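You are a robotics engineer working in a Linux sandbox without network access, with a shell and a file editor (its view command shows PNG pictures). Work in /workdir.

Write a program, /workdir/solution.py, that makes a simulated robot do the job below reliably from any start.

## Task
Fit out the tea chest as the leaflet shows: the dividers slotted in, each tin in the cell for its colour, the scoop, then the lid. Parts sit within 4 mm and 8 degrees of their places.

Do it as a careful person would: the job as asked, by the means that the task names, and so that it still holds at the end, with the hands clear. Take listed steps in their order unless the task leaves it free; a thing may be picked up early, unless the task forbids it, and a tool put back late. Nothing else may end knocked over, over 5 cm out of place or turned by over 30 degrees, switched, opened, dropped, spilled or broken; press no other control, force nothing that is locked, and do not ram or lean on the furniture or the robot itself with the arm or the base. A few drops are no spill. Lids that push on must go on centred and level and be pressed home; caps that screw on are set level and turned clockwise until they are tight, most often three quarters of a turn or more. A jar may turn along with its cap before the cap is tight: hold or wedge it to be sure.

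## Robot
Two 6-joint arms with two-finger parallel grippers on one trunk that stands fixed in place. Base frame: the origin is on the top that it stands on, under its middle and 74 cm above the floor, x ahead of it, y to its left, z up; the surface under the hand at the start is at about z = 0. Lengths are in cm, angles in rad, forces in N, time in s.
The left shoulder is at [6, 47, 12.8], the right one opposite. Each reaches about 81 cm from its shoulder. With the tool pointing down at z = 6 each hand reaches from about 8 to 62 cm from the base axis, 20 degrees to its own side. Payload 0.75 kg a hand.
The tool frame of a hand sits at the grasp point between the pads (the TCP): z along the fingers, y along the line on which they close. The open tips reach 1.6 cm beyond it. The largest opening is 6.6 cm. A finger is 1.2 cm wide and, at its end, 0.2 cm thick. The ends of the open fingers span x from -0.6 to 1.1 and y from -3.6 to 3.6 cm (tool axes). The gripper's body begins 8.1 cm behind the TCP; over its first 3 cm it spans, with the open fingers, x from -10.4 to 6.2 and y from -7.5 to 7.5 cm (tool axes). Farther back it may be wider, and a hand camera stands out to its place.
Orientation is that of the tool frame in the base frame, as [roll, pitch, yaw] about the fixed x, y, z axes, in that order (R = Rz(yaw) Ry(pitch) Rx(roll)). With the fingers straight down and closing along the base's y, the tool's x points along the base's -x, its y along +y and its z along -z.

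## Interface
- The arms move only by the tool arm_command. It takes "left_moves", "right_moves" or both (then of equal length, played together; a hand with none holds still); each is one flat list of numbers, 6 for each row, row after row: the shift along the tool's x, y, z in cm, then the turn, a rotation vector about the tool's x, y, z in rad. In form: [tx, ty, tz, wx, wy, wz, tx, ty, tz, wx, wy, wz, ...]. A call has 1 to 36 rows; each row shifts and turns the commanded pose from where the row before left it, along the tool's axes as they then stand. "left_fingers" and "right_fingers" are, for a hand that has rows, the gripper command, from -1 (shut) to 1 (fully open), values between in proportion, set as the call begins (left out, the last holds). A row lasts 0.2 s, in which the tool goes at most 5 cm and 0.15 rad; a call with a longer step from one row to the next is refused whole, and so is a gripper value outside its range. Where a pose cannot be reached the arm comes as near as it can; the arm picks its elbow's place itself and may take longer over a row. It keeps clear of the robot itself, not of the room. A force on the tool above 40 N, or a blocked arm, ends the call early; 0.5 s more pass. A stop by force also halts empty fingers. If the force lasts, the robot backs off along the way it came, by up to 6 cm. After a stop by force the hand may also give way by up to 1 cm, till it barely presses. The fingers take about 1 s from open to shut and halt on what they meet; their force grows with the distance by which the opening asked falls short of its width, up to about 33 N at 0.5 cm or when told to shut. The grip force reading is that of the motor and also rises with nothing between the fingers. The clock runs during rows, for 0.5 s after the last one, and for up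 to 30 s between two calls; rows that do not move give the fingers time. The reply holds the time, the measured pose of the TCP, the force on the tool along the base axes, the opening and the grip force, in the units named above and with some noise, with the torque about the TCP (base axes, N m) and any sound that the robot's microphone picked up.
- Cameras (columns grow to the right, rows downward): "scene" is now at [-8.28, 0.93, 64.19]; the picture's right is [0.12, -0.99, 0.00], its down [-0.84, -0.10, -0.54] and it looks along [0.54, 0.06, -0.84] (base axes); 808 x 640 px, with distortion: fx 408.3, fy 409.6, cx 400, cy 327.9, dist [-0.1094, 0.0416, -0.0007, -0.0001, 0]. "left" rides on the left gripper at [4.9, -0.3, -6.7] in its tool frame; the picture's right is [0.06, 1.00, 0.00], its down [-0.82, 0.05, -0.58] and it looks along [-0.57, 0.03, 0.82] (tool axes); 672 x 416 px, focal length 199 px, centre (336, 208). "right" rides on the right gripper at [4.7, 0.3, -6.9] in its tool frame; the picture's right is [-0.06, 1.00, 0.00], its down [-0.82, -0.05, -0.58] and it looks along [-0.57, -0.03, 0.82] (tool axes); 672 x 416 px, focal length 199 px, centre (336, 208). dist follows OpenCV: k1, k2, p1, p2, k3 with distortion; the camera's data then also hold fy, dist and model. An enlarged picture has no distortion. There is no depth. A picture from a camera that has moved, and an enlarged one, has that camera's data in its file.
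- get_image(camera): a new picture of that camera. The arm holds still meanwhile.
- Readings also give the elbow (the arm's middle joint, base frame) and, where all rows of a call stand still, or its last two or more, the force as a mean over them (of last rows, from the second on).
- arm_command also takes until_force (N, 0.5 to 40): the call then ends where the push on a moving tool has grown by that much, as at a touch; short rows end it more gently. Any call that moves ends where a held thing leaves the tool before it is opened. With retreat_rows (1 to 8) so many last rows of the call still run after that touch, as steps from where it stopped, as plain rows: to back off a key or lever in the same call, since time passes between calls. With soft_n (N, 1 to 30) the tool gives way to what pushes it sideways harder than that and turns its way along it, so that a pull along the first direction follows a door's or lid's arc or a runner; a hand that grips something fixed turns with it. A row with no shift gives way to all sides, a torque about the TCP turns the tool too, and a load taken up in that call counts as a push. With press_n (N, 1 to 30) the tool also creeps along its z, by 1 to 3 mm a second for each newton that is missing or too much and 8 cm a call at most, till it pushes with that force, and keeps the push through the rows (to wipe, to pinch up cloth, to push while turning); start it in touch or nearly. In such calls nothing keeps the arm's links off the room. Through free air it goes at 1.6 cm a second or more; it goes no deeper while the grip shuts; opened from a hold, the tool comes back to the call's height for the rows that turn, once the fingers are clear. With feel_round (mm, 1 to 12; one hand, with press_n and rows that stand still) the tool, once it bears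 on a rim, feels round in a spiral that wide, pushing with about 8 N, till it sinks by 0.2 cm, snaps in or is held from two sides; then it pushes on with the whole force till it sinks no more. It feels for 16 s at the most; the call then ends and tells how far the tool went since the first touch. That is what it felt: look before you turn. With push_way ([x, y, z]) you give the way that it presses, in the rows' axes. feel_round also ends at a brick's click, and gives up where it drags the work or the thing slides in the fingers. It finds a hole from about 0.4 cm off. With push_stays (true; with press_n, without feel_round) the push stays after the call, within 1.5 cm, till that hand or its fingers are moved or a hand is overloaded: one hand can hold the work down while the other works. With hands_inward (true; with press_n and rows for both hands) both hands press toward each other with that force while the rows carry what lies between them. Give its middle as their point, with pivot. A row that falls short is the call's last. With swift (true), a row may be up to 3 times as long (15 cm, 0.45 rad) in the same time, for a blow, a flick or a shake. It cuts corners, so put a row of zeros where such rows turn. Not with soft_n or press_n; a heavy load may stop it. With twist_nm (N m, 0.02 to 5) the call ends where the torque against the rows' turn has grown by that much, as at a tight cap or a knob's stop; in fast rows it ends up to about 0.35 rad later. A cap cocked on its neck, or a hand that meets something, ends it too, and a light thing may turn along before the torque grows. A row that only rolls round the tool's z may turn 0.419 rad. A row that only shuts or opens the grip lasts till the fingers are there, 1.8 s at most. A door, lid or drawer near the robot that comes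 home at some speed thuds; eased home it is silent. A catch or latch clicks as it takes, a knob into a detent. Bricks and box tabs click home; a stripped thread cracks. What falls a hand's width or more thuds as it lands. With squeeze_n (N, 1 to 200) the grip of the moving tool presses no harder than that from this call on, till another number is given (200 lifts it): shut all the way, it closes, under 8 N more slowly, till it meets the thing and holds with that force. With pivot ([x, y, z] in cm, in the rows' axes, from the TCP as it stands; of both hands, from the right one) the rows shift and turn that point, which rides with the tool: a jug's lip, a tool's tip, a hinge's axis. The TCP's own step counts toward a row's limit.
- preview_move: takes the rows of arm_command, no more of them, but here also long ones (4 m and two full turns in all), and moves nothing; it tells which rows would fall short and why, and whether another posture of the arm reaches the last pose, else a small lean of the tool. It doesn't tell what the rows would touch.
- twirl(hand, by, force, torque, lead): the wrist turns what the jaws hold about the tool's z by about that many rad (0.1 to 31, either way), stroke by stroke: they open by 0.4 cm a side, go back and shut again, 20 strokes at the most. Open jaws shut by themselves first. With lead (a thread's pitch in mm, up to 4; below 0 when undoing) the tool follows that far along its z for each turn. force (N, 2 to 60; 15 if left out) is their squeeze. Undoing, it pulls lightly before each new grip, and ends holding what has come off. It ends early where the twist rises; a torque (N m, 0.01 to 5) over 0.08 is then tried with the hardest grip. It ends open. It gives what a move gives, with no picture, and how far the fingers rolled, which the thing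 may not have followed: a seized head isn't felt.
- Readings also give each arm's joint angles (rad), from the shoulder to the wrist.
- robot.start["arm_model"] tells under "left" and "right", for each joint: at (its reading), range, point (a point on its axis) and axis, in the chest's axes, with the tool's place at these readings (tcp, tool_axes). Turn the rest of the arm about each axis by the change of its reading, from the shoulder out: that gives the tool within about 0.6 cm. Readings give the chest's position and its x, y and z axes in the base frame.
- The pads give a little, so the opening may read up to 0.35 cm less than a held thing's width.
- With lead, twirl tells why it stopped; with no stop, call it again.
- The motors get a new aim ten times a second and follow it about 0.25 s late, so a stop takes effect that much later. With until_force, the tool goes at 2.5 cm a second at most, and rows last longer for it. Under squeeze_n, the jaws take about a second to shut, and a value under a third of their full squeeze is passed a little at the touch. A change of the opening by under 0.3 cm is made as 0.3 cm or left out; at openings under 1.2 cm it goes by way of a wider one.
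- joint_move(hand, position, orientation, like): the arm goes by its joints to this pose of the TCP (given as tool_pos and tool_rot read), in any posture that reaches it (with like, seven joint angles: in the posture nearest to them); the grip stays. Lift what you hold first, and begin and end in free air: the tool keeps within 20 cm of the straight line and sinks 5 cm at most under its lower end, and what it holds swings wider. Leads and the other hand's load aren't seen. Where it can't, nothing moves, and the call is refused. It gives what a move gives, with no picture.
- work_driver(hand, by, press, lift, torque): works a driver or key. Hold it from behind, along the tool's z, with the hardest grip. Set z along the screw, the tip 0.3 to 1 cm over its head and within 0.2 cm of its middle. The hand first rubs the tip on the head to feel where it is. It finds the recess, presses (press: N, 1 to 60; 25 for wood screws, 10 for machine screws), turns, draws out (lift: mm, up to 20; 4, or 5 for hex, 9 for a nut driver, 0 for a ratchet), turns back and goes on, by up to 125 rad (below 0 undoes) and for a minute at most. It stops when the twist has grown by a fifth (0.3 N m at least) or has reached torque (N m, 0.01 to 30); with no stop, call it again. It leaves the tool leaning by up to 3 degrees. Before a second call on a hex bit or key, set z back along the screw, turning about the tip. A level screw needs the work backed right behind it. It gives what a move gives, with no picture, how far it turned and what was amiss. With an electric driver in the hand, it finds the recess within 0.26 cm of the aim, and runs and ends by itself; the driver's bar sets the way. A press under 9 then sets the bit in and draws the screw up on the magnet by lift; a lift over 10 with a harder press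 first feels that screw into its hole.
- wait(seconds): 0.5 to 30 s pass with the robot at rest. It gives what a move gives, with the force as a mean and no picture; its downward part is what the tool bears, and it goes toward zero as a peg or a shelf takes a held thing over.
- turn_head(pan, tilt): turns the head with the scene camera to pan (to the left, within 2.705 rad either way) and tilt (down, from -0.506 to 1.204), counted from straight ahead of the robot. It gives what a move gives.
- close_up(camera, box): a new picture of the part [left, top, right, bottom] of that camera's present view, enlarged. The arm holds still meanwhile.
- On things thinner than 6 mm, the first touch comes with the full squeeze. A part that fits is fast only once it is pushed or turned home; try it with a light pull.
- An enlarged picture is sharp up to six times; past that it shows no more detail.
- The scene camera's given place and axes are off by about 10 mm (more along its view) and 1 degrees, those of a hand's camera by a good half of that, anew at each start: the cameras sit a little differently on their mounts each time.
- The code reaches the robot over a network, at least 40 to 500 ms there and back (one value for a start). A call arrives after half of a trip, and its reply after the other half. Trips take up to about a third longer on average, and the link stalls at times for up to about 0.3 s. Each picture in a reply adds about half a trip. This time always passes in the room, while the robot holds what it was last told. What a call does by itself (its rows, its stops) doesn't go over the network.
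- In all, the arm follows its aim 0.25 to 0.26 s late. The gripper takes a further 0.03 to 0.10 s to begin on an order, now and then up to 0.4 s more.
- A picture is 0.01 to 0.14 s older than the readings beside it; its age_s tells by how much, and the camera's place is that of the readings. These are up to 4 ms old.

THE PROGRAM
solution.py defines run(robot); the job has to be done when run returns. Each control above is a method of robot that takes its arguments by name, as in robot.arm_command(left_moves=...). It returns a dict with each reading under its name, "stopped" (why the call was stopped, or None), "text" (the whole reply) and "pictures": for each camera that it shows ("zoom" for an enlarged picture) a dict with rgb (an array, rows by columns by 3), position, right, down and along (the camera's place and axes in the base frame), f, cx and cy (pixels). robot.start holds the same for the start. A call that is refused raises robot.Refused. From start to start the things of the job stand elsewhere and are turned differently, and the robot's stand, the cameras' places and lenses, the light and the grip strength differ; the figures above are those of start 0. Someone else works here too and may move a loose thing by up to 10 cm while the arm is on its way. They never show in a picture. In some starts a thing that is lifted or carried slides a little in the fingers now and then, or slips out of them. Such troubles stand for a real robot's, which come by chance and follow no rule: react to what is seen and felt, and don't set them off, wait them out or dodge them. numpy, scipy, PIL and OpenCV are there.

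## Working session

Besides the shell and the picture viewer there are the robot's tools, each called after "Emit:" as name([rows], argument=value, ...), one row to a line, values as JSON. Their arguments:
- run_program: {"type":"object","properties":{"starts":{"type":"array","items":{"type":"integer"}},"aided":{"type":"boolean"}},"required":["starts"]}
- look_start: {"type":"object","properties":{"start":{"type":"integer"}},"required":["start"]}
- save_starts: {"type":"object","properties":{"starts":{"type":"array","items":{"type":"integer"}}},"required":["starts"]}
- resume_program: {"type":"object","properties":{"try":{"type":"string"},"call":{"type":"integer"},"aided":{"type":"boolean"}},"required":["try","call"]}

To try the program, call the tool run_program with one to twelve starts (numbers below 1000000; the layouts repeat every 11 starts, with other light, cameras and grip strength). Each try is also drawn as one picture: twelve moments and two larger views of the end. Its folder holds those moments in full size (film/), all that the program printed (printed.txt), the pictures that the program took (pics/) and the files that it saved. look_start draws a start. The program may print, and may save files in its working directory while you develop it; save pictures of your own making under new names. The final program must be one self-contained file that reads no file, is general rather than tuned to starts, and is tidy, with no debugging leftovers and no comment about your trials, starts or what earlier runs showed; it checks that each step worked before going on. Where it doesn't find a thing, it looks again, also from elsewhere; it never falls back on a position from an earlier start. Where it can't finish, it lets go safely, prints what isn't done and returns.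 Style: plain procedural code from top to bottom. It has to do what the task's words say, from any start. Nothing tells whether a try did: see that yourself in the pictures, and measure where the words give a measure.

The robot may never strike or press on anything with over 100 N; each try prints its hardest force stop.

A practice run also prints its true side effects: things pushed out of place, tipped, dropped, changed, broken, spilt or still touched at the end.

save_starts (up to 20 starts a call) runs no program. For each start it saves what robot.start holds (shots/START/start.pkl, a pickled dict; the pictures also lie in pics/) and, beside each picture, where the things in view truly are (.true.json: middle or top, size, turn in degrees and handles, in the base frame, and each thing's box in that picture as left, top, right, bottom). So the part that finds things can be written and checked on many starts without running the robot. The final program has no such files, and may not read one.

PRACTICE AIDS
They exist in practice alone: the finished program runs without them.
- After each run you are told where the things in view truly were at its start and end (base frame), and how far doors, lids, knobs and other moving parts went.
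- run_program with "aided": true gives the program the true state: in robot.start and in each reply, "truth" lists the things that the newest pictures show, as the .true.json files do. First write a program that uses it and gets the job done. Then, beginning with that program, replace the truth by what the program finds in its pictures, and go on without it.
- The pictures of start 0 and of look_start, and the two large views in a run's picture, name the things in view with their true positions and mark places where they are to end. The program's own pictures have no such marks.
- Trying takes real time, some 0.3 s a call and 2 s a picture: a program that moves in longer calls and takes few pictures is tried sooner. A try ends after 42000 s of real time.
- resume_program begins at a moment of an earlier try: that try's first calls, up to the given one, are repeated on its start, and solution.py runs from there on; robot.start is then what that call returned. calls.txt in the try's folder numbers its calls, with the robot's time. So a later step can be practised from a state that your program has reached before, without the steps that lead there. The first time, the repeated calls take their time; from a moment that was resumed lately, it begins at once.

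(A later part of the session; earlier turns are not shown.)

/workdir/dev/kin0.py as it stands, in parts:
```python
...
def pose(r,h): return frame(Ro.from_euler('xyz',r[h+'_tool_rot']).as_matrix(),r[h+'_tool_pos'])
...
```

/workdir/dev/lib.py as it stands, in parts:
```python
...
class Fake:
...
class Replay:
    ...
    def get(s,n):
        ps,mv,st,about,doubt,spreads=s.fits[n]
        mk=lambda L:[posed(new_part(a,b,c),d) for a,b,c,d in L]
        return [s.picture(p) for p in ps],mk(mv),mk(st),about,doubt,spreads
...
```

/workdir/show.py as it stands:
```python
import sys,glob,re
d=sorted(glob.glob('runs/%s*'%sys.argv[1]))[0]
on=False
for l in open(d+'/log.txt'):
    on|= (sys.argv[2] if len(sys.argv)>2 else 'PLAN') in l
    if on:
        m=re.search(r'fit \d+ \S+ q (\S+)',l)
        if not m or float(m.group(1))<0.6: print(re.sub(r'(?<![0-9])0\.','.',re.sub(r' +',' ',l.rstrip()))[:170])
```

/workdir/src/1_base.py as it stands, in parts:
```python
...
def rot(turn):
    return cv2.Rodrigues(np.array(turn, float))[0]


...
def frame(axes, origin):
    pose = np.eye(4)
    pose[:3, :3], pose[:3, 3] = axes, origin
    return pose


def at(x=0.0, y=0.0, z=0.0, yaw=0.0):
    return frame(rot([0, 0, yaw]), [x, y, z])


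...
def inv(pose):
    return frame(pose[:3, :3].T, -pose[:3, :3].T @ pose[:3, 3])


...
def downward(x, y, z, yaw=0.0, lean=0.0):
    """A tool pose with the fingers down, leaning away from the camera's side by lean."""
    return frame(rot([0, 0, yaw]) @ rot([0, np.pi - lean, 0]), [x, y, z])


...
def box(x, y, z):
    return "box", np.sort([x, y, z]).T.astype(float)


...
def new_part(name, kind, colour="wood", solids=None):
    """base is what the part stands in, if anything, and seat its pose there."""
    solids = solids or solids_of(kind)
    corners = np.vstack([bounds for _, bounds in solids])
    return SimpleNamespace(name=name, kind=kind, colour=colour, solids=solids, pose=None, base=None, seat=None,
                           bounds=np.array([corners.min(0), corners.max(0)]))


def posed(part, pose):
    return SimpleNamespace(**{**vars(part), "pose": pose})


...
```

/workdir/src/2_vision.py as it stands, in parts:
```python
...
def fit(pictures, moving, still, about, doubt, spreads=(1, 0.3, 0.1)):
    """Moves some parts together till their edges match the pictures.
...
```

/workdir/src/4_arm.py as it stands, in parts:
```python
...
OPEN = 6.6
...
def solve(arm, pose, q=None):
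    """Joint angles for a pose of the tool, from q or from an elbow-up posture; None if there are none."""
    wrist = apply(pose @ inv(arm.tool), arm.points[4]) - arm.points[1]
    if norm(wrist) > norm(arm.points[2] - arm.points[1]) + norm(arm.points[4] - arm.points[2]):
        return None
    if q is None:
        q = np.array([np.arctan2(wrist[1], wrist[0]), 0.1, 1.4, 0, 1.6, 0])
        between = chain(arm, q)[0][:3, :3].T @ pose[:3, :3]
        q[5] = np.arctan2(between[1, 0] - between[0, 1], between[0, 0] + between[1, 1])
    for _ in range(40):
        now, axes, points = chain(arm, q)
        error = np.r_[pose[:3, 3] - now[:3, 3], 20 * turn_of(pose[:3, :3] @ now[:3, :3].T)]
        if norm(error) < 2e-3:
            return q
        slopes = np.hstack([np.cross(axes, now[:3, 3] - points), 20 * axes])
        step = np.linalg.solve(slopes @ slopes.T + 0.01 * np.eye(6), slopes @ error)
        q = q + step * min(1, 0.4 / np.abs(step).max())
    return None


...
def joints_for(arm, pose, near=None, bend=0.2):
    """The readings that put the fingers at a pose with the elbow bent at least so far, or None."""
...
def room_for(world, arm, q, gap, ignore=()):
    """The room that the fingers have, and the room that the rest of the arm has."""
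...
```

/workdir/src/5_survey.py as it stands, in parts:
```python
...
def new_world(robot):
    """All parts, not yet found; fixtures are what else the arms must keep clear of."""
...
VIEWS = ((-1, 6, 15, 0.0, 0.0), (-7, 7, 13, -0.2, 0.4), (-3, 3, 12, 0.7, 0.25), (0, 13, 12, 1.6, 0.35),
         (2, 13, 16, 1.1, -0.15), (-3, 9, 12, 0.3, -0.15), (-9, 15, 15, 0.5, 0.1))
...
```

Emit:
run_program(starts=[33,23,2,30], aided=true)

```text
start 33: the program crashed; ended at 33 s after 12 calls; force stops 0; side effects: none; picture: runs/020_start33/film.png
truly, at the start (base frame, cm): short divider middle [43.8, -10.9, 2.9], turned 2.0 degrees; short divider middle [43.9, -15.3, 2.9], turned 2.0 degrees; short divider middle [44.0, -19.7, 2.9], turned 2.0 degrees; short divider middle [44.1, -24.1, 2.9], turned 2.0 degrees; long divider middle [45.6, 12.5, 2.9], turned -79.0 degrees; black tea tin middle [36.9, 61.3, 3.1], turned -42.0 degrees; green tea tin middle [42.4, 38.8, 3.1], turned -24.0 degrees; red tea tin middle [43.7, 30.9, 3.1], turned 131.0 degrees; yellow tea tin middle [12.9, 28.2, 3.1], turned -177.0 degrees; blue tea tin middle [29.7, 34.0, 3.1], turned 61.0 degrees; white tea tin middle [54.8, 40.9, 3.1], turned -14.0 degrees; purple tea tin middle [39.2, 50.1, 3.1], turned -91.0 degrees; orange tea tin middle [29.4, 50.2, 3.1], turned 143.0 degrees; tea scoop middle [45.3, -4.8, 1.0], turned -103.0 degrees; chest lid middle [20.5, -22.6, 2.7], turned -122.0 degrees; divider stand middle [44.0, -17.5, 1.2], turned -88.0 degrees
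truly, at the end (base frame, cm): short divider middle [43.8, -10.9, 2.9], turned 2.0 degrees; short divider middle [43.9, -15.3, 2.9], turned 2.0 degrees; short divider middle [44.0, -19.7, 2.9], turned 2.0 degrees; short divider middle [44.1, -24.1, 2.9], turned 2.0 degrees; long divider middle [45.6, 12.5, 2.9], turned -79.0 degrees; black tea tin middle [36.9, 61.3, 3.1], turned -42.0 degrees; green tea tin middle [42.4, 38.8, 3.1], turned -24.0 degrees; red tea tin middle [43.7, 30.9, 3.1], turned 131.0 degrees; yellow tea tin middle [12.9, 28.2, 3.1], turned -177.0 degrees; blue tea tin middle [29.7, 34.0, 3.1], turned 61.0 degrees; white tea tin middle [54.8, 40.9, 3.1], turned -14.0 degrees; purple tea tin middle [39.2, 50.1, 3.1], turned -91.0 degrees; orange tea tin middle [29.4, 50.2, 3.1], turned 143.0 degrees; tea scoop middle [45.3, -4.8, 1.0], turned -103.0 degrees; chest lid middle [20.5, -22.6, 2.7], turned -122.0 degrees; lid middle [66.0, 62.0, 10.0], turned -78.0 degrees
Traceback (most recent call last):
  File "solution.py", line 1507, in run
    world = world or prepare(robot)
                     ~~~~~~~^^^^^^^
  File "solution.py", line 1500, in prepare
    calibrate(world)
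    ~~~~~~~~~^^^^^^^
  File "solution.py", line 1075, in calibrate
    chest, views = world.chest, gather_views(world, world.arms[0]) + gather_views(world, world.arms[1])
                                ~~~~~~~~~~~~^^^^^^^^^^^^^^^^^^^^^^
  File "solution.py", line 1061, in gather_views
    raise Trouble("the %s hand cannot get a view of the chest" % arm.name)
<run_path>.Trouble: the left hand cannot get a view of the chest

start 23: the program ran to its end; ended at 1166 s after 818 calls; force stops 0; side effects: none; picture: runs/020_start23/film.png
truly, at the start (base frame, cm): short divider middle [43.9, -25.1, 2.9], turned 5.0 degrees; short divider middle [44.3, -29.5, 2.9], turned 5.0 degrees; short divider middle [44.6, -33.9, 2.9], turned 5.0 degrees; short divider middle [45.0, -38.3, 2.9], turned 5.0 degrees; long divider middle [43.9, -4.4, 2.9], turned -84.0 degrees; black tea tin middle [22.5, 29.1, 3.1], turned 178.0 degrees; green tea tin middle [52.5, 17.2, 3.1], turned -175.0 degrees; red tea tin middle [32.5, 22.9, 3.1], turned 126.0 degrees; yellow tea tin middle [16.2, -6.9, 3.1], turned 7.0 degrees; blue tea tin middle [49.4, 26.1, 3.1], turned -155.0 degrees; white tea tin middle [31.6, 40.7, 3.1], turned 4.0 degrees; purple tea tin middle [18.7, 12.5, 3.1], turned 138.0 degrees; orange tea tin middle [41.4, 15.1, 3.1], turned 82.0 degrees; tea scoop middle [44.5, -19.0, 1.0], turned -90.0 degrees; chest lid middle [21.7, -31.4, 2.7], turned 168.0 degrees; tea chest middle [30.5, -5.0, 3.0], turned -90.0 degrees
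truly, at the end (base frame, cm): short divider middle [30.5, 2.8, 2.7], turned 0.0 degrees; short divider middle [30.6, -2.4, 2.7], turned 0.0 degrees; short divider middle [30.6, -7.5, 2.7], turned 0.0 degrees; short divider middle [30.6, -12.8, 2.7], turned 0.0 degrees; long divider middle [30.5, -2.8, 2.7], turned -90.0 degrees; black tea tin middle [33.3, 5.5, 4.1], turned 72.0 degrees; green tea tin middle [32.9, 0.0, 4.1], turned 62.0 degrees; red tea tin middle [33.0, -5.1, 4.1], turned -99.0 degrees; yellow tea tin middle [33.3, -10.1, 4.1], turned -42.0 degrees; blue tea tin middle [27.9, 5.3, 4.1], turned 101.0 degrees; white tea tin middle [27.8, 0.1, 4.1], turned 34.0 degrees; purple tea tin middle [28.0, -5.1, 4.1], turned 32.0 degrees; orange tea tin middle [28.0, -9.9, 4.1], turned -28.0 degrees; tea scoop middle [30.6, -15.2, 2.0], turned -90.0 degrees; chest lid middle [30.5, -5.0, 7.7], turned -90.0 degrees; tea chest middle [30.5, -5.0, 3.0], turned -90.0 degrees
trying again: the fingers missed the long divider
trying again: the chest is not where it was
trying again: the chest is not where it was
trying again: the chest is not where it was
trying again: the chest is not where it was
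trying again: the chest is not where it was
trying again: the chest is not where it was
trying again: the chest is not where it was
the lid could not be put in its place

start 2: the program ran to its end; ended at 203 s after 139 calls; force stops 0; side effects: none; picture: runs/020_start2/film.png
truly, at the start (base frame, cm): short divider middle [43.9, -23.0, 2.9], turned 2.0 degrees; short divider middle [44.1, -27.4, 2.9], turned 2.0 degrees; short divider middle [44.3, -31.8, 2.9], turned 2.0 degrees; short divider middle [44.4, -36.2, 2.9], turned 2.0 degrees; long divider middle [40.7, 3.4, 2.9], turned -91.0 degrees; black tea tin middle [29.8, 28.9, 3.1], turned 162.0 degrees; green tea tin middle [9.2, 24.1, 3.1], turned 23.0 degrees; red tea tin middle [56.7, 31.1, 3.1], turned 34.0 degrees; yellow tea tin middle [30.0, 20.2, 3.1], turned -144.0 degrees; blue tea tin middle [16.3, 3.0, 3.1], turned -38.0 degrees; white tea tin middle [16.2, 14.8, 3.1], turned -43.0 degrees; purple tea tin middle [42.4, 27.9, 3.1], turned -16.0 degrees; orange tea tin middle [53.5, 41.2, 3.1], turned -69.0 degrees; tea scoop middle [43.9, -13.9, 1.0], turned -83.0 degrees; chest lid middle [24.1, -37.7, 2.7], turned 120.0 degrees; tea chest middle [30.5, 0.0, 3.0], turned -90.0 degrees
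truly, at the end (base frame, cm): short divider middle [28.6, 10.0, 3.6], turned -4.0 degrees; short divider middle [44.1, -27.5, 2.9], turned 2.0 degrees; short divider middle [44.2, -31.9, 2.9], turned 2.0 degrees; short divider middle [44.4, -36.3, 2.9], turned 2.0 degrees; long divider middle [40.7, 3.4, 2.9], turned -91.0 degrees; black tea tin middle [29.8, 28.9, 3.1], turned 162.0 degrees; green tea tin middle [9.2, 24.1, 3.1], turned 23.0 degrees; red tea tin middle [56.7, 31.1, 3.1], turned 34.0 degrees; yellow tea tin middle [30.0, 20.2, 3.1], turned -144.0 degrees; blue tea tin middle [16.3, 3.0, 3.1], turned -38.0 degrees; white tea tin middle [16.2, 14.8, 3.1], turned -43.0 degrees; purple tea tin middle [42.4, 27.9, 3.1], turned -16.0 degrees; orange tea tin middle [53.5, 41.2, 3.1], turned -69.0 degrees; tea scoop middle [43.9, -13.9, 1.0], turned -83.0 degrees; chest lid middle [24.1, -37.7, 2.7], turned 120.0 degrees; divider stand middle [44.2, -29.7, 1.2], turned -88.0 degrees
trying again: stopped (right hand): the held thing left the tool; the commanded pose is now the measured one
the short divider has slipped out of the fingers
trying again: no hand can take the short divider to its place
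trying again: no hand can take the short divider to its place
trying again: no hand can take the short divider to its place
trying again: no hand can take the short divider to its place
trying again: no hand can take the short divider to its place
trying again: no hand can take the short divider to its place
the short divider could not be put in its place

start 30: the program crashed; ended at 31 s after 14 calls; force stops 0; side effects: none; picture: runs/020_start30/film.png
truly, at the start (base frame, cm): short divider middle [42.5, -28.9, 2.9], turned -14.0 degrees; short divider middle [41.4, -33.2, 2.9], turned -14.0 degrees; short divider middle [40.4, -37.5, 2.9], turned -14.0 degrees; short divider middle [39.4, -41.7, 2.9], turned -14.0 degrees; long divider middle [42.4, -2.2, 2.9], turned -98.0 degrees; black tea tin middle [48.7, 24.3, 3.1], turned 62.0 degrees; green tea tin middle [26.5, 41.5, 3.1], turned -97.0 degrees; red tea tin middle [11.0, 7.0, 3.1], turned -66.0 degrees; yellow tea tin middle [35.5, 17.3, 3.1], turned 39.0 degrees; blue tea tin middle [6.2, 28.4, 3.1], turned -76.0 degrees; white tea tin middle [37.0, 27.9, 3.1], turned 166.0 degrees; purple tea tin middle [23.0, 19.2, 3.1], turned 75.0 degrees; orange tea tin middle [10.0, 21.1, 3.1], turned -175.0 degrees; tea scoop middle [38.0, -19.6, 1.0], turned -107.0 degrees; chest lid middle [17.9, -27.7, 2.7], turned -1.0 degrees; tea chest middle [25.5, -5.0, 3.0], turned -90.0 degrees
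truly, at the end (base frame, cm): short divider middle [42.5, -28.9, 2.9], turned -14.0 degrees; short divider middle [41.4, -33.2, 2.9], turned -14.0 degrees; short divider middle [40.4, -37.5, 2.9], turned -14.0 degrees; short divider middle [39.4, -41.7, 2.9], turned -14.0 degrees; long divider middle [42.4, -2.2, 2.9], turned -98.0 degrees; black tea tin middle [48.7, 24.3, 3.1], turned 62.0 degrees; green tea tin middle [26.5, 41.5, 3.1], turned -97.0 degrees; red tea tin middle [11.0, 7.0, 3.1], turned -66.0 degrees; yellow tea tin middle [35.5, 17.3, 3.1], turned 39.0 degrees; blue tea tin middle [6.2, 28.4, 3.1], turned -76.0 degrees; white tea tin middle [37.0, 27.9, 3.1], turned 166.0 degrees; purple tea tin middle [23.0, 19.2, 3.1], turned 75.0 degrees; orange tea tin middle [10.0, 21.1, 3.1], turned -175.0 degrees; tea scoop middle [38.0, -19.6, 1.0], turned -107.0 degrees; chest lid middle [17.9, -27.7, 2.7], turned -1.0 degrees; divider stand middle [40.9, -35.3, 1.2], turned -104.0 degrees
Traceback (most recent call last):
  File "solution.py", line 1507, in run
    world = world or prepare(robot)
                     ~~~~~~~^^^^^^^
  File "solution.py", line 1500, in prepare
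    calibrate(world)
    ~~~~~~~~~^^^^^^^
  File "solution.py", line 1075, in calibrate
    chest, views = world.chest, gather_views(world, world.arms[0]) + gather_views(world, world.arms[1])
                                ~~~~~~~~~~~~^^^^^^^^^^^^^^^^^^^^^^
  File "solution.py", line 1061, in gather_views
    raise Trouble("the %s hand cannot get a view of the chest" % arm.name)
<run_path>.Trouble: the left hand cannot get a view of the chest
```

```bash
cd /workdir; head -14 runs/020_start33/log.txt | cut -c1-150; head -14 runs/020_start30/log.txt | cut -c1-150; python3 show.py 020_start2/../020_start2 2>/dev/null | head -0; grep -v " fit " runs/020_start2/log.txt | sed -n '/PLAN/,$p' | head -24 | cut -c1-170
```

```text
   11    fit 1 leaflet q 1.00 n 62 [3.27 1.21 0.04] [-0.2   2.46 -3.79]
   11 leaflet (54.91 5.21 -1.50 | -2.4 30.5 -4.4) 1.0 0.28669482
   11    fit 2 chest q 0.82 n 169 [ 0.31 -0.14 -2.11] [-0.06 -0.05  0.36]
   11   try chest [31.6 10.8] q 0.82 cover 0.42
   11    fit 3 chest q 0.50 n 169 [-0.02  0.71 -1.11] [-0.07  0.51  0.34]
   11   try chest [31.2 14.8] q 0.50 cover 0.24
   11    fit 4 chest q 0.83 n 169 [ 0.62  3.8  -1.98] [-0.22  0.05  0.26]
   11   try chest [31.2  6.8] q 0.83 cover 0.42
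   11    fit 5 chest q 0.72 n 168 [ 1.11 -0.28 -3.46] [ 0.23 -0.15 -1.53]
   11   try chest [ 21.2 -20.8] q 0.72 cover 0.50
   11    fit 6 chest q 0.46 n 167 [-0.12  0.07 -1.56] [-0.03  0.17  0.44]
   11   try chest [31.6 18.8] q 0.46 cover 0.20
   11    fit 7 chest q 0.46 n 189 [-0.19  0.45 -1.24] [-0.05  0.29  0.58]
   11   try chest [31.6  2.8] q 0.46 cover 0.20
   10    fit 1 leaflet q 1.00 n 71 [-0.25  1.27 -0.65] [1.7  0.66 0.36]
   10 leaflet (48.47 -4.73 -0.45 | 1.9 28.7 0.4) 1.0 0.30677304
   10    fit 2 chest q 0.93 n 221 [-0.34 -0.05 -0.51] [-0.03  0.03 -1.43]
   10   try chest [24.4 -5.2] q 0.93 cover 0.92
   10    fit 3 chest q 0.96 n 1094 [ 0.01  0.   -0.09] [ 0.15  0.39 -0.  ]
   10 found chest (24.07 -5.25 -0.60 | 0.1 0.4 -1.4) 0.47/0.96
   58 PLAN short divider right cost 1.33 hold (-1.65 0.00 3.34 | 180.0 25.8 180.0) to (0.00 7.80 1.00 | 0.0 0.0 0.0) 0.3s
   93   pick error [ 0.09 -0.01 -0.07] [-0.07  0.29  0.01] at [ 44.05 -22.91] dz 0.00
   94   down error [-0.05 -0.1   0.05] [ 0.07 -0.2   0.08]
   95   gap 0.3 force 33.4 grip (-0.05 0.15 3.59 | -179.7 -26.0 179.9)
  107   seen error [-0.15 -0.12  0.49 -0.14 -0.16  0.4 ] grip (0.04 -0.08 3.38 | 178.8 -26.5 -178.5)
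  111   read error [ 0.01 -0.04 -0.06  0.01 -0.06 -0.03]
  111   seen error [ 0.19 -0.03 -0.22  0.2  -0.11 -0.15] grip (-0.03 -0.08 3.51 | 178.6 -26.3 -178.4)
  115   read error [ 0.04 -0.02 -0.03  0.04 -0.01 -0.03]
  117   read error [-0.06  0.06  0.04 -0.06  0.03  0.02]
  118   read error [ 0.04 -0.03  0.07  0.03  0.01  0.07]
  118   seen error [ 0.05 -0.03 -0.01  0.05 -0.03 -0.02] grip (-0.03 -0.08 3.51 | 178.5 -26.2 -178.4)
  122   read error [ 0.04  0.   -0.11  0.04 -0.03 -0.09]
  124   read error [-0.07 -0.    0.02 -0.07 -0.01  0.01]
  126   read error [0.03 0.03 0.03 0.03 0.04 0.03]
  126   seen error [ 0.05  0.01 -0.01  0.05  0.02 -0.02] grip (-0.01 -0.07 3.50 | 178.5 -26.2 -178.5)
  130   read error [-0.06  0.05 -0.02 -0.06  0.03  0.02]
  132   read error [ 0.   -0.05 -0.06  0.   -0.05 -0.07]
  132   seen error [ 0.11 -0.05 -0.1   0.11 -0.08 -0.12] grip (-0.04 -0.07 3.56 | 178.5 -26.3 -178.4)
  136   read error [0.03 0.05 0.07 0.03 0.03 0.05]
  138   read error [ 0.03 -0.09  0.03  0.02 -0.05  0.02]
  140 TROUBLE stopped (right hand): the held thing left the tool; the commanded pose is now the measured one
  142   back away left 6.6 None
  142   back away right 0.0 short divider
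  149   try chest [30.4 -0. ] q 0.92 cover 0.84
```

```bash
cd /workdir && python3 show.py 020_start23 | cut -c1-150 | grep -v "read error" | awk '/PLAN long/,/PLAN yellow/' | head -50; python3 show.py 020_start23 "PLAN lid" | head -30; grep PLACED runs/020_start23/log.txt | cut -c1-100
```

```text
 317 PLAN long divider right cost .16 hold (-2.20 .00 3.50 | 180.0 .0 180.0) to (.00 2.20 1.00 | .0 .0 90.0) .3s
 331 pick error [ .06 -.13 .16] [-.04 -.17 .08] at [43.49 -4.83] dz .47
 333 pick error [ .04 -.02 .12] [-.35 .26 .17] at [43.5 -4.81] dz .42
 334 down error [ .06 -.07 .01] [.02 .18 .07]
 335 gap 1.61 force 24.2 grip (-2.35 .06 3.12 | -179.9 .3 179.9)
 336 TROUBLE the fingers missed the long divider
 338 back away left 6.6 None
 338 back away right 3.02 None
 346 try chest [30.8 -6. ] q .95 cover .81
 346 found chest (30.12 -5.31 .00 | .0 .0 -.3) .48/.95
 346 try rest [44. -4.4] q .96 cover .68
 346 notches .01224559 .51678014
 346 found rest (43.61 -4.56 -.05 | .0 .0 96.0) .48/.91
 346 TRUTH long divider [44.0, -4.4, 2.9] -84.0 0
 346 PLAN long divider right cost .17 hold (-2.20 .00 3.50 | 180.0 .0 180.0) to (.00 2.20 1.00 | .0 .0 90.0) .3s
 360 pick error [ .07 -.1 .21] [-.03 .27 .04] at [43.61 -4.79] dz .43
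 362 pick error [ .04 -.01 . ] [ .01 -.25 .15] at [43.6 -4.81] dz .47
 363 down error [ .08 -.08 -. ] [-.1 .3 .11]
 364 gap .34 force 23.9 grip (-2.33 .03 3.37 | 179.7 .3 179.9)
 374 seen error [-.03 -.09 .18 -.01 -.09 .29] grip (-2.42 -.05 2.78 | 179.8 .8 -179.6)
 385 seen error [ .1 .07 -.01 .01 .07 -.22] grip (-2.42 -.03 2.87 | -180.0 .3 -179.7)
 390 seen error [-.02 .02 -.13 -.01 .02 -.04] grip (-2.42 -.02 2.85 | -179.9 .3 -179.7)
 394 stage 3.8 felt [ .24 -.14 .09 .15 -.14 .02] seen [ .28 -.1 .07 .05 -.1 -. ] force [-.3, -.1, 1.8]
 398 stage 2.1 felt [ .3 -.02 .54 -. -.02 .56] seen [ .31 -.08 .87 -.01 -.11 -.03] force [-1.5, -.9, 12.4]
 402 stage 2.1 felt [ .2 -.13 -.04 -.14 -.17 -1.04] seen [ .07 -.14 -.05 .05 -.16 -1.11] force [.6, 1.2, .8]
 406 stage 1.0 felt [ .04 -.21 .55 -.01 -.24 -.55] seen [ .09 -.1 .13 .06 -.1 -.03] force [.5, .1, 2.6]
 412 PLACED long divider q .96 [-.1 -.08 -.02] [-.07 .04 .1 ]
 412 PLAN yellow tin right cost .01 hold (-.00 -.00 5.90 | 180.0 .0 -105.0) to (2.60 -5.20 1.00 | .0 .0 -45.0) .2s
 945 PLAN lid right cost .50 hold (.26 -.45 5.11 | 180.0 -18.9 120.0) to (.00 .00 5.00 | .0 .0 -180.0) 1.8s
 957 pick error [-.04 -.01 .04] [-.14 .01 -.19] at [ 21.15 -31.7 ] dz -.10
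 958 down error [-. -.03 .01] [-.05 -.15 .13]
 960 gap 2.31 force 23.8 grip (-1.17 .04 4.89 | 163.5 9.4 118.6)
 972 seen error [-.02 -.07 1.18 -.04 -.06 1.34] grip (-1.06 .02 4.91 | 163.3 9.1 118.6)
 978 read error [ .08 .03 -.07 .09 .02 -.02]
 981 read error [ .1 -.1 -.03 -.05 -.03 -.04]
 984 read error [-.03 .02 .01 .02 -. .05]
 984 fit 425 chest q .46 n 67 [.05 .06 .01] [ .04 -.02 -.07]
 984 seen error [ . .04 -.05 -.02 .05 .02] grip (-1.03 .06 4.95 | 163.3 9.1 118.6)
 988 fit 429 chest q .28 n 29 [.06 .06 .01] [-.03 .02 .03]
 988 fit 430 chest q .46 n 71 [1.1 .74 .08] [-.61 .55 .4 ]
 988 fit 431 lid q .55 n 845 [-.09 -.11 -.06] [-.04 -.13 .19]
 988 stage 5.0 felt [-.03 -.01 .08 .01 -.03 .15] seen [ .02 -. .11 .01 . .09] force [-.3, .5, 6.3]
 996 fit 435 chest q .31 n 51 [-.12 -.09 -.09] [ .05 -.07 -.01]
 996 fit 436 chest q .33 n 49 [-.53 .15 -.56] [ .03 -.47 -.56]
 996 TROUBLE the chest is not where it was
 1002 back away left 6.6 None
 1002 back away right 4.5 None
 1007 try chest [28. -5.6] q .89 cover .39
 1007 fit 438 chest q .50 n 405 [ 2.15 -.64 .07] [ . . -.25]
 1007 try chest [ 28. -10.] q .50 cover .30
 1007 fit 439 chest q .54 n 435 [2.26 1.07 .08] [ . . -.57]
 1007 try chest [28. -1.2] q .54 cover .27
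 1007 fit 440 chest q .37 n 439 [2.85 .3 .1 ] [. . 1.9]
 1007 try chest [24. -5.2] q .37 cover .27
 1007 fit 441 chest q .45 n 402 [ 2.09 -1.3 .13] [ . . -.46]
 1007 try chest [ 28. -14.4] q .45 cover .24
 1007 fit 442 chest q .34 n 344 [ 1.79 1.2 -. ] [ . . -.6]
 1007 try chest [60.8 63.6] q .34 cover .14
  142 PLACED short divider q 0.95 [-0.05 -0.01 -0.01] [-0.14  0.26  0.08]
  194 PLACED short divider q 0.94 [-0.01  0.   -0.05] [-0.08  0.19 -0.08]
  248 PLACED short divider q 0.93 [ 0.03  0.02 -0.02] [-0.49  0.21  0.09]
  317 PLACED short divider q 0.92 [ 0.05 -0.05 -0.04] [-0.05  0.08  0.27]
  412 PLACED long divider q 0.96 [-0.1  -0.08 -0.02] [-0.07  0.04  0.1 ]
  458 PLACED yellow tin q 0.71 [-0.03  0.14  0.02] [ 0.17  0.24 -0.  ]
  515 PLACED red tin q 0.75 [-0.11  0.26  0.14] [0.28 0.58 0.  ]
  586 PLACED green tin q 0.67 [ 0.06 -0.05  0.1 ] [0.52 0.78 0.  ]
  633 PLACED black tin q 0.68 [0.02 0.2  0.09] [ 0.74 -0.6   0.  ]
  723 PLACED orange tin q 0.72 [-0.06 -0.06 -0.01] [-0.29 -0.71 -0.  ]
  773 PLACED purple tin q 0.61 [0.04 0.01 0.12] [0.07 0.22 0.  ]
  829 PLACED white tin q 0.68 [-0.15 -0.09  0.09] [-0.43 -1.31 -0.  ]
  873 PLACED blue tin q 0.66 [0.08 0.01 0.03] [0.55 0.   0.  ]
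  945 PLACED scoop q 0.63 [ 0.17  0.08 -0.19] [-0.04  0.34  0.42]
```

```bash
cd /workdir && cat > dev/t6.py <<'E'
exec(open('/workdir/dev/lib.py').read())
w=new_world(Fake(8)); w.chest.pose=at(24.07,-5.25,-.6)
leaf=new_part("leaflet", "leaflet", "white", [box((0, 0.3), (-21.2, 21.2), (0, 30))]); w.fixtures.append(posed(leaf,frame(rot([0,.5,0]),[48.47,-4.73,-.45])))
arm=w.arms[0]; side=1
for ahead, aside, height, turn, lean in VIEWS:
    x,y=w.chest.pose[:2,3]; out=[]
    for more in range(0,16,2):
        q=joints_for(arm,downward(x + ahead, y + side * (aside + more), height, -side * turn, lean),bend=.6)
        out.append(None if q is None else np.round(room_for(w,arm,q,OPEN),1).tolist())
    print(out)
E
python3 dev/t6.py; cat runs/020_start30/calls.txt | tr '\n' ';'; grep -h "pick error\|  gap\|seen error\|PLAN" runs/020_start23/log.txt | awk '/PLAN/{if(n)print n,dz,g0,g1; n=$3" "$4" "$5} /pick error/{dz=$0; sub(/.*at/,"at",dz)} /gap/{g0=$9} /seen error/{s=$0; sub(/.*grip \(/,"",s); split(s,a," "); g1=a[3]} END{print n,dz,g0,g1}'
```

```text
[[9.3, 13.6], [8.8, 13.6], [8.7, 13.9], [9.0, 14.4], [8.9, 15.1], [8.7, 15.4], [8.9, 15.4], [9.3, 15.4]]
[[6.8, 2.1], [6.4, 2.3], [6.5, 3.0], [6.7, 3.9], [6.2, 5.1], [6.2, 6.5], [6.7, 8.0], [7.7, 9.6]]
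[None, None, None, None, None, None, None, None]
[None, None, None, None, None, None, None, None]
[None, None, None, None, None, None, None, None]
[[5.6, 12.3], [5.7, 12.6], [5.7, 12.8], [5.2, 12.9], [5.2, 12.5], [5.8, 12.3], [6.9, 12.3], [8.3, 12.7]]
[None, None, None, None, None, None, None, None]
1 0.8 s joint_move;2 1.6 s joint_move;3 6.1 s arm_command;4 10.5 s arm_command;5 11.7 s turn_head;6 11.8 s close_up;7 12.9 s close_up;8 20.2 s arm_command;9 20.3 s get_image;10 22.6 s arm_command;11 22.7 s get_image;12 25.6 s arm_command;13 25.7 s get_image;14 31.2 s arm_command;short divider right at [ 43.33 -25.56] dz 0.06 3.47 3.41
short divider right at [ 43.68 -30.08] dz 0.06 3.51 3.46
short divider right at [ 43.95 -34.61] dz 0.09 3.61 3.51
short divider right at [ 44.18 -39.02] dz 0.14 3.37 3.22
long divider right at [43.5  -4.81] dz 0.42 3.12 3.22
long divider right at [43.6  -4.81] dz 0.47 3.37 2.85
yellow tin right at [15.77 -7.15] dz -0.07 5.79 5.78
red tin left at [32.29 22.53] dz 0.06 5.62 5.53
green tin left at [52.35 16.86] dz -0.21 5.40 5.26
black tin left at [22.34 28.75] dz 0.16 5.69 5.57
orange tin left at [41.2  14.64] dz 0.03 5.76 5.57
orange tin right at [14.2   0.27] dz -0.10 5.84 5.77
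purple tin right at [18.43 12.35] dz -0.08 5.39 5.25
white tin left at [31.31 40.45] dz -0.22 5.48 5.63
blue tin left at [49.16 25.78] dz -0.08 5.77 6.21
scoop right cost at [ 44.13 -19.41] dz 0.22 1.99 1.59
lid right cost at [ 21.15 -31.7 ] dz -0.10 4.89 4.95
lid right cost at [ 21.15 -31.7 ] dz -0.10 4.89 4.95
lid right cost at [ 21.15 -31.7 ] dz -0.10 4.89 4.95
lid right cost at [ 21.15 -31.7 ] dz -0.10 4.89 4.95
lid right cost at [ 21.15 -31.7 ] dz -0.10 4.89 4.95
lid right cost at [ 21.15 -31.7 ] dz -0.10 4.89 4.95
lid right cost at [ 21.15 -31.7 ] dz -0.10 4.89 4.95
```

```bash
cd /workdir && cat >> dev/t6.py <<'E'
print(arm.limits, arm.points[1])
for ahead, aside, height, turn, lean in VIEWS:
    P=downward(x + ahead, y + side * (aside + 4), height, -side * turn, lean)
    print(solve(arm,P@inv(arm.fix)))
for n in range(12): 
    s=Fake(n).start; print(n,np.array(s['arm_model']['left']['range'])[[0,6]].ravel(),np.array(s['arm_model']['right']['range'])[[0,6]].ravel(), s['arm_model']['left']['point'][1])
E
python3 dev/t6.py | tail -21
```

```text
[[-3.05 -1.82  0.03 -3.05 -1.83 -3.05]
 [ 3.05  1.22  3.11  3.05  2.2   3.05]] [ 6.   46.99 12.8 ]
[1.18 0.35 1.36 0.   1.43 1.18]
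[ 1.48  0.28  1.58 -0.41  1.35  1.79]
[ 1.3   0.32  1.53 -0.16  1.09  6.95]
[1.   0.02 1.96 0.25 0.88 5.55]
[ 1.06  0.28  1.44 -0.01  1.57  6.24]
[1.15 0.32 1.51 0.11 1.41 0.82]
[ 1.34 -0.05  1.9  -0.08  1.22  7.15]
0 [-3.05  3.05 -3.05  3.05] [-3.05  3.05 -3.05  3.05] [6.0, 47.0, 0.0]
1 [-3.05  3.05 -3.05  3.05] [-3.05  3.05 -3.05  3.05] [6.0, 47.0, 0.0]
2 [-3.05  3.05 -3.05  3.05] [-3.05  3.05 -3.05  3.05] [6.0, 47.0, 0.0]
3 [-3.05  3.05 -3.05  3.05] [-3.05  3.05 -3.05  3.05] [6.0, 47.0, 0.0]
4 [-3.05  3.05 -3.05  3.05] [-3.05  3.05 -3.05  3.05] [6.0, 47.0, 0.0]
5 [-3.05  3.05 -3.05  3.05] [-3.05  3.05 -3.05  3.05] [6.0, 47.0, 0.0]
6 [-3.05  3.05 -3.05  3.05] [-3.05  3.05 -3.05  3.05] [6.0, 47.0, 0.0]
7 [-3.05  3.05 -3.05  3.05] [-3.05  3.05 -3.05  3.05] [6.0, 47.0, 0.0]
8 [-3.05  3.05 -3.05  3.05] [-3.05  3.05 -3.05  3.05] [6.0, 47.0, 0.0]
9 [-3.05  3.05 -3.05  3.05] [-3.05  3.05 -3.05  3.05] [6.0, 47.0, 0.0]
10 [-3.05  3.05 -3.05  3.05] [-3.05  3.05 -3.05  3.05] [6.0, 47.0, 0.0]
11 [-3.05  3.05 -3.05  3.05] [-3.05  3.05 -3.05  3.05] [6.0, 47.0, 0.0]
```

```bash
cd /workdir && python3 - <<'E'
def sub(f,a,b):
    s=open(f).read(); assert s.count(a)==1,(f,a,s.count(a)); open(f,'w').write(s.replace(a,b))
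sub('src/4_arm.py','q = np.array([np.arctan2(wrist[1], wrist[0]), 0.1, 1.4, 0, 1.6, 0])','q = np.array([arm.axes[0, 2] * np.arctan2(wrist[1], wrist[0]), 0.1, 1.4, 0, 1.6, 0])')
E
python3 dev/t6.py | head -17 | tail -7
cat > dev/t7.py <<'E'
exec(open('/workdir/dev/lib.py').read())
R=Replay('020_start23')
def tune(word,mk,best,steps,dzs):
    ns=[n for n,r in R.fits.items() if r[1][0][1]==word and r[0][0]['focal']<250 and len(r[0])==1]
    cases=[R.get(n) for n in ns]
    def ev(v,show=False):
        out=[]
        for (ps,mv,st,about,doubt,sp) in cases:
            p=posed(new_part(word,word,mv[0].colour,mk(*v)),mv[0].pose)
            d=doubt.copy(); d[2]=.4
            m,q=fit(ps,[p]+mv[1:],st,about,d,sp); out.append((q,(m@p.pose)[2,3]+ps[0].pose[2,3]*0))
        out=np.array(out)
        if show: print(word,np.array(v),out.T)
        return out[:,0].mean()
    bq=ev(best,True)
    for it in range(2):
        for i,ss in enumerate(steps):
            for s in (ss,-ss,ss/2,-ss/2):
                t=list(best); t[i]+=s; q=ev(t)
                if q>bq+.004: best,bq=t,q
    ev(best,True)
def rest(L,W,H,l,w,h,z0): return [box((-L,L),(-W,W),(z0,H))]+[box((-l,l),(s*.25,s*w),(H,h)) for s in (1,-1)]
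tune('rest',rest,[7,2.5,1.2,6,.85,2.4,0],[.2,.1,.15,.2,.06,.15,.2],0)
E
python3 dev/t7.py; ls runs/020_start23/*rest*
```

```text
[ 1.48  0.28  1.58 -0.41  1.35 -4.5 ]
[ 1.3   0.32  1.53 -0.16  1.09  0.66]
[ 1.    0.02  1.96  0.25  0.88 -0.73]
[ 1.06  0.28  1.44 -0.01  1.57 -0.04]
[1.15 0.32 1.51 0.11 1.41 0.82]
[ 1.34 -0.05  1.9  -0.08  1.22  0.86]
0 [-3.05  3.05 -3.05  3.05] [-3.05  3.05 -3.05  3.05] [6.0, 47.0, 0.0]
rest [7.   2.5  1.2  6.   0.85 2.4  0.  ] [[ 0.77  0.72  0.76  0.72  0.66  0.73]
 [-0.45 -0.04  0.05 -0.47  0.04 -0.05]]
rest [7.1  2.4  1.05 6.   0.85 2.25 0.  ] [[0.85 0.82 0.88 0.87 0.81 0.86]
 [0.1  0.47 0.55 0.08 0.53 0.46]]
runs/020_start23/f028_rest.jpg
runs/020_start23/f029_rest.jpg
runs/020_start23/f183_rest.jpg
runs/020_start23/f184_rest.jpg
runs/020_start23/f185_rest.jpg
runs/020_start23/f188_rest.jpg
runs/020_start23/f189_rest.jpg
runs/020_start23/f190_rest.jpg
runs/020_start23/f191_rest.jpg
runs/020_start23/f192_rest.jpg
```

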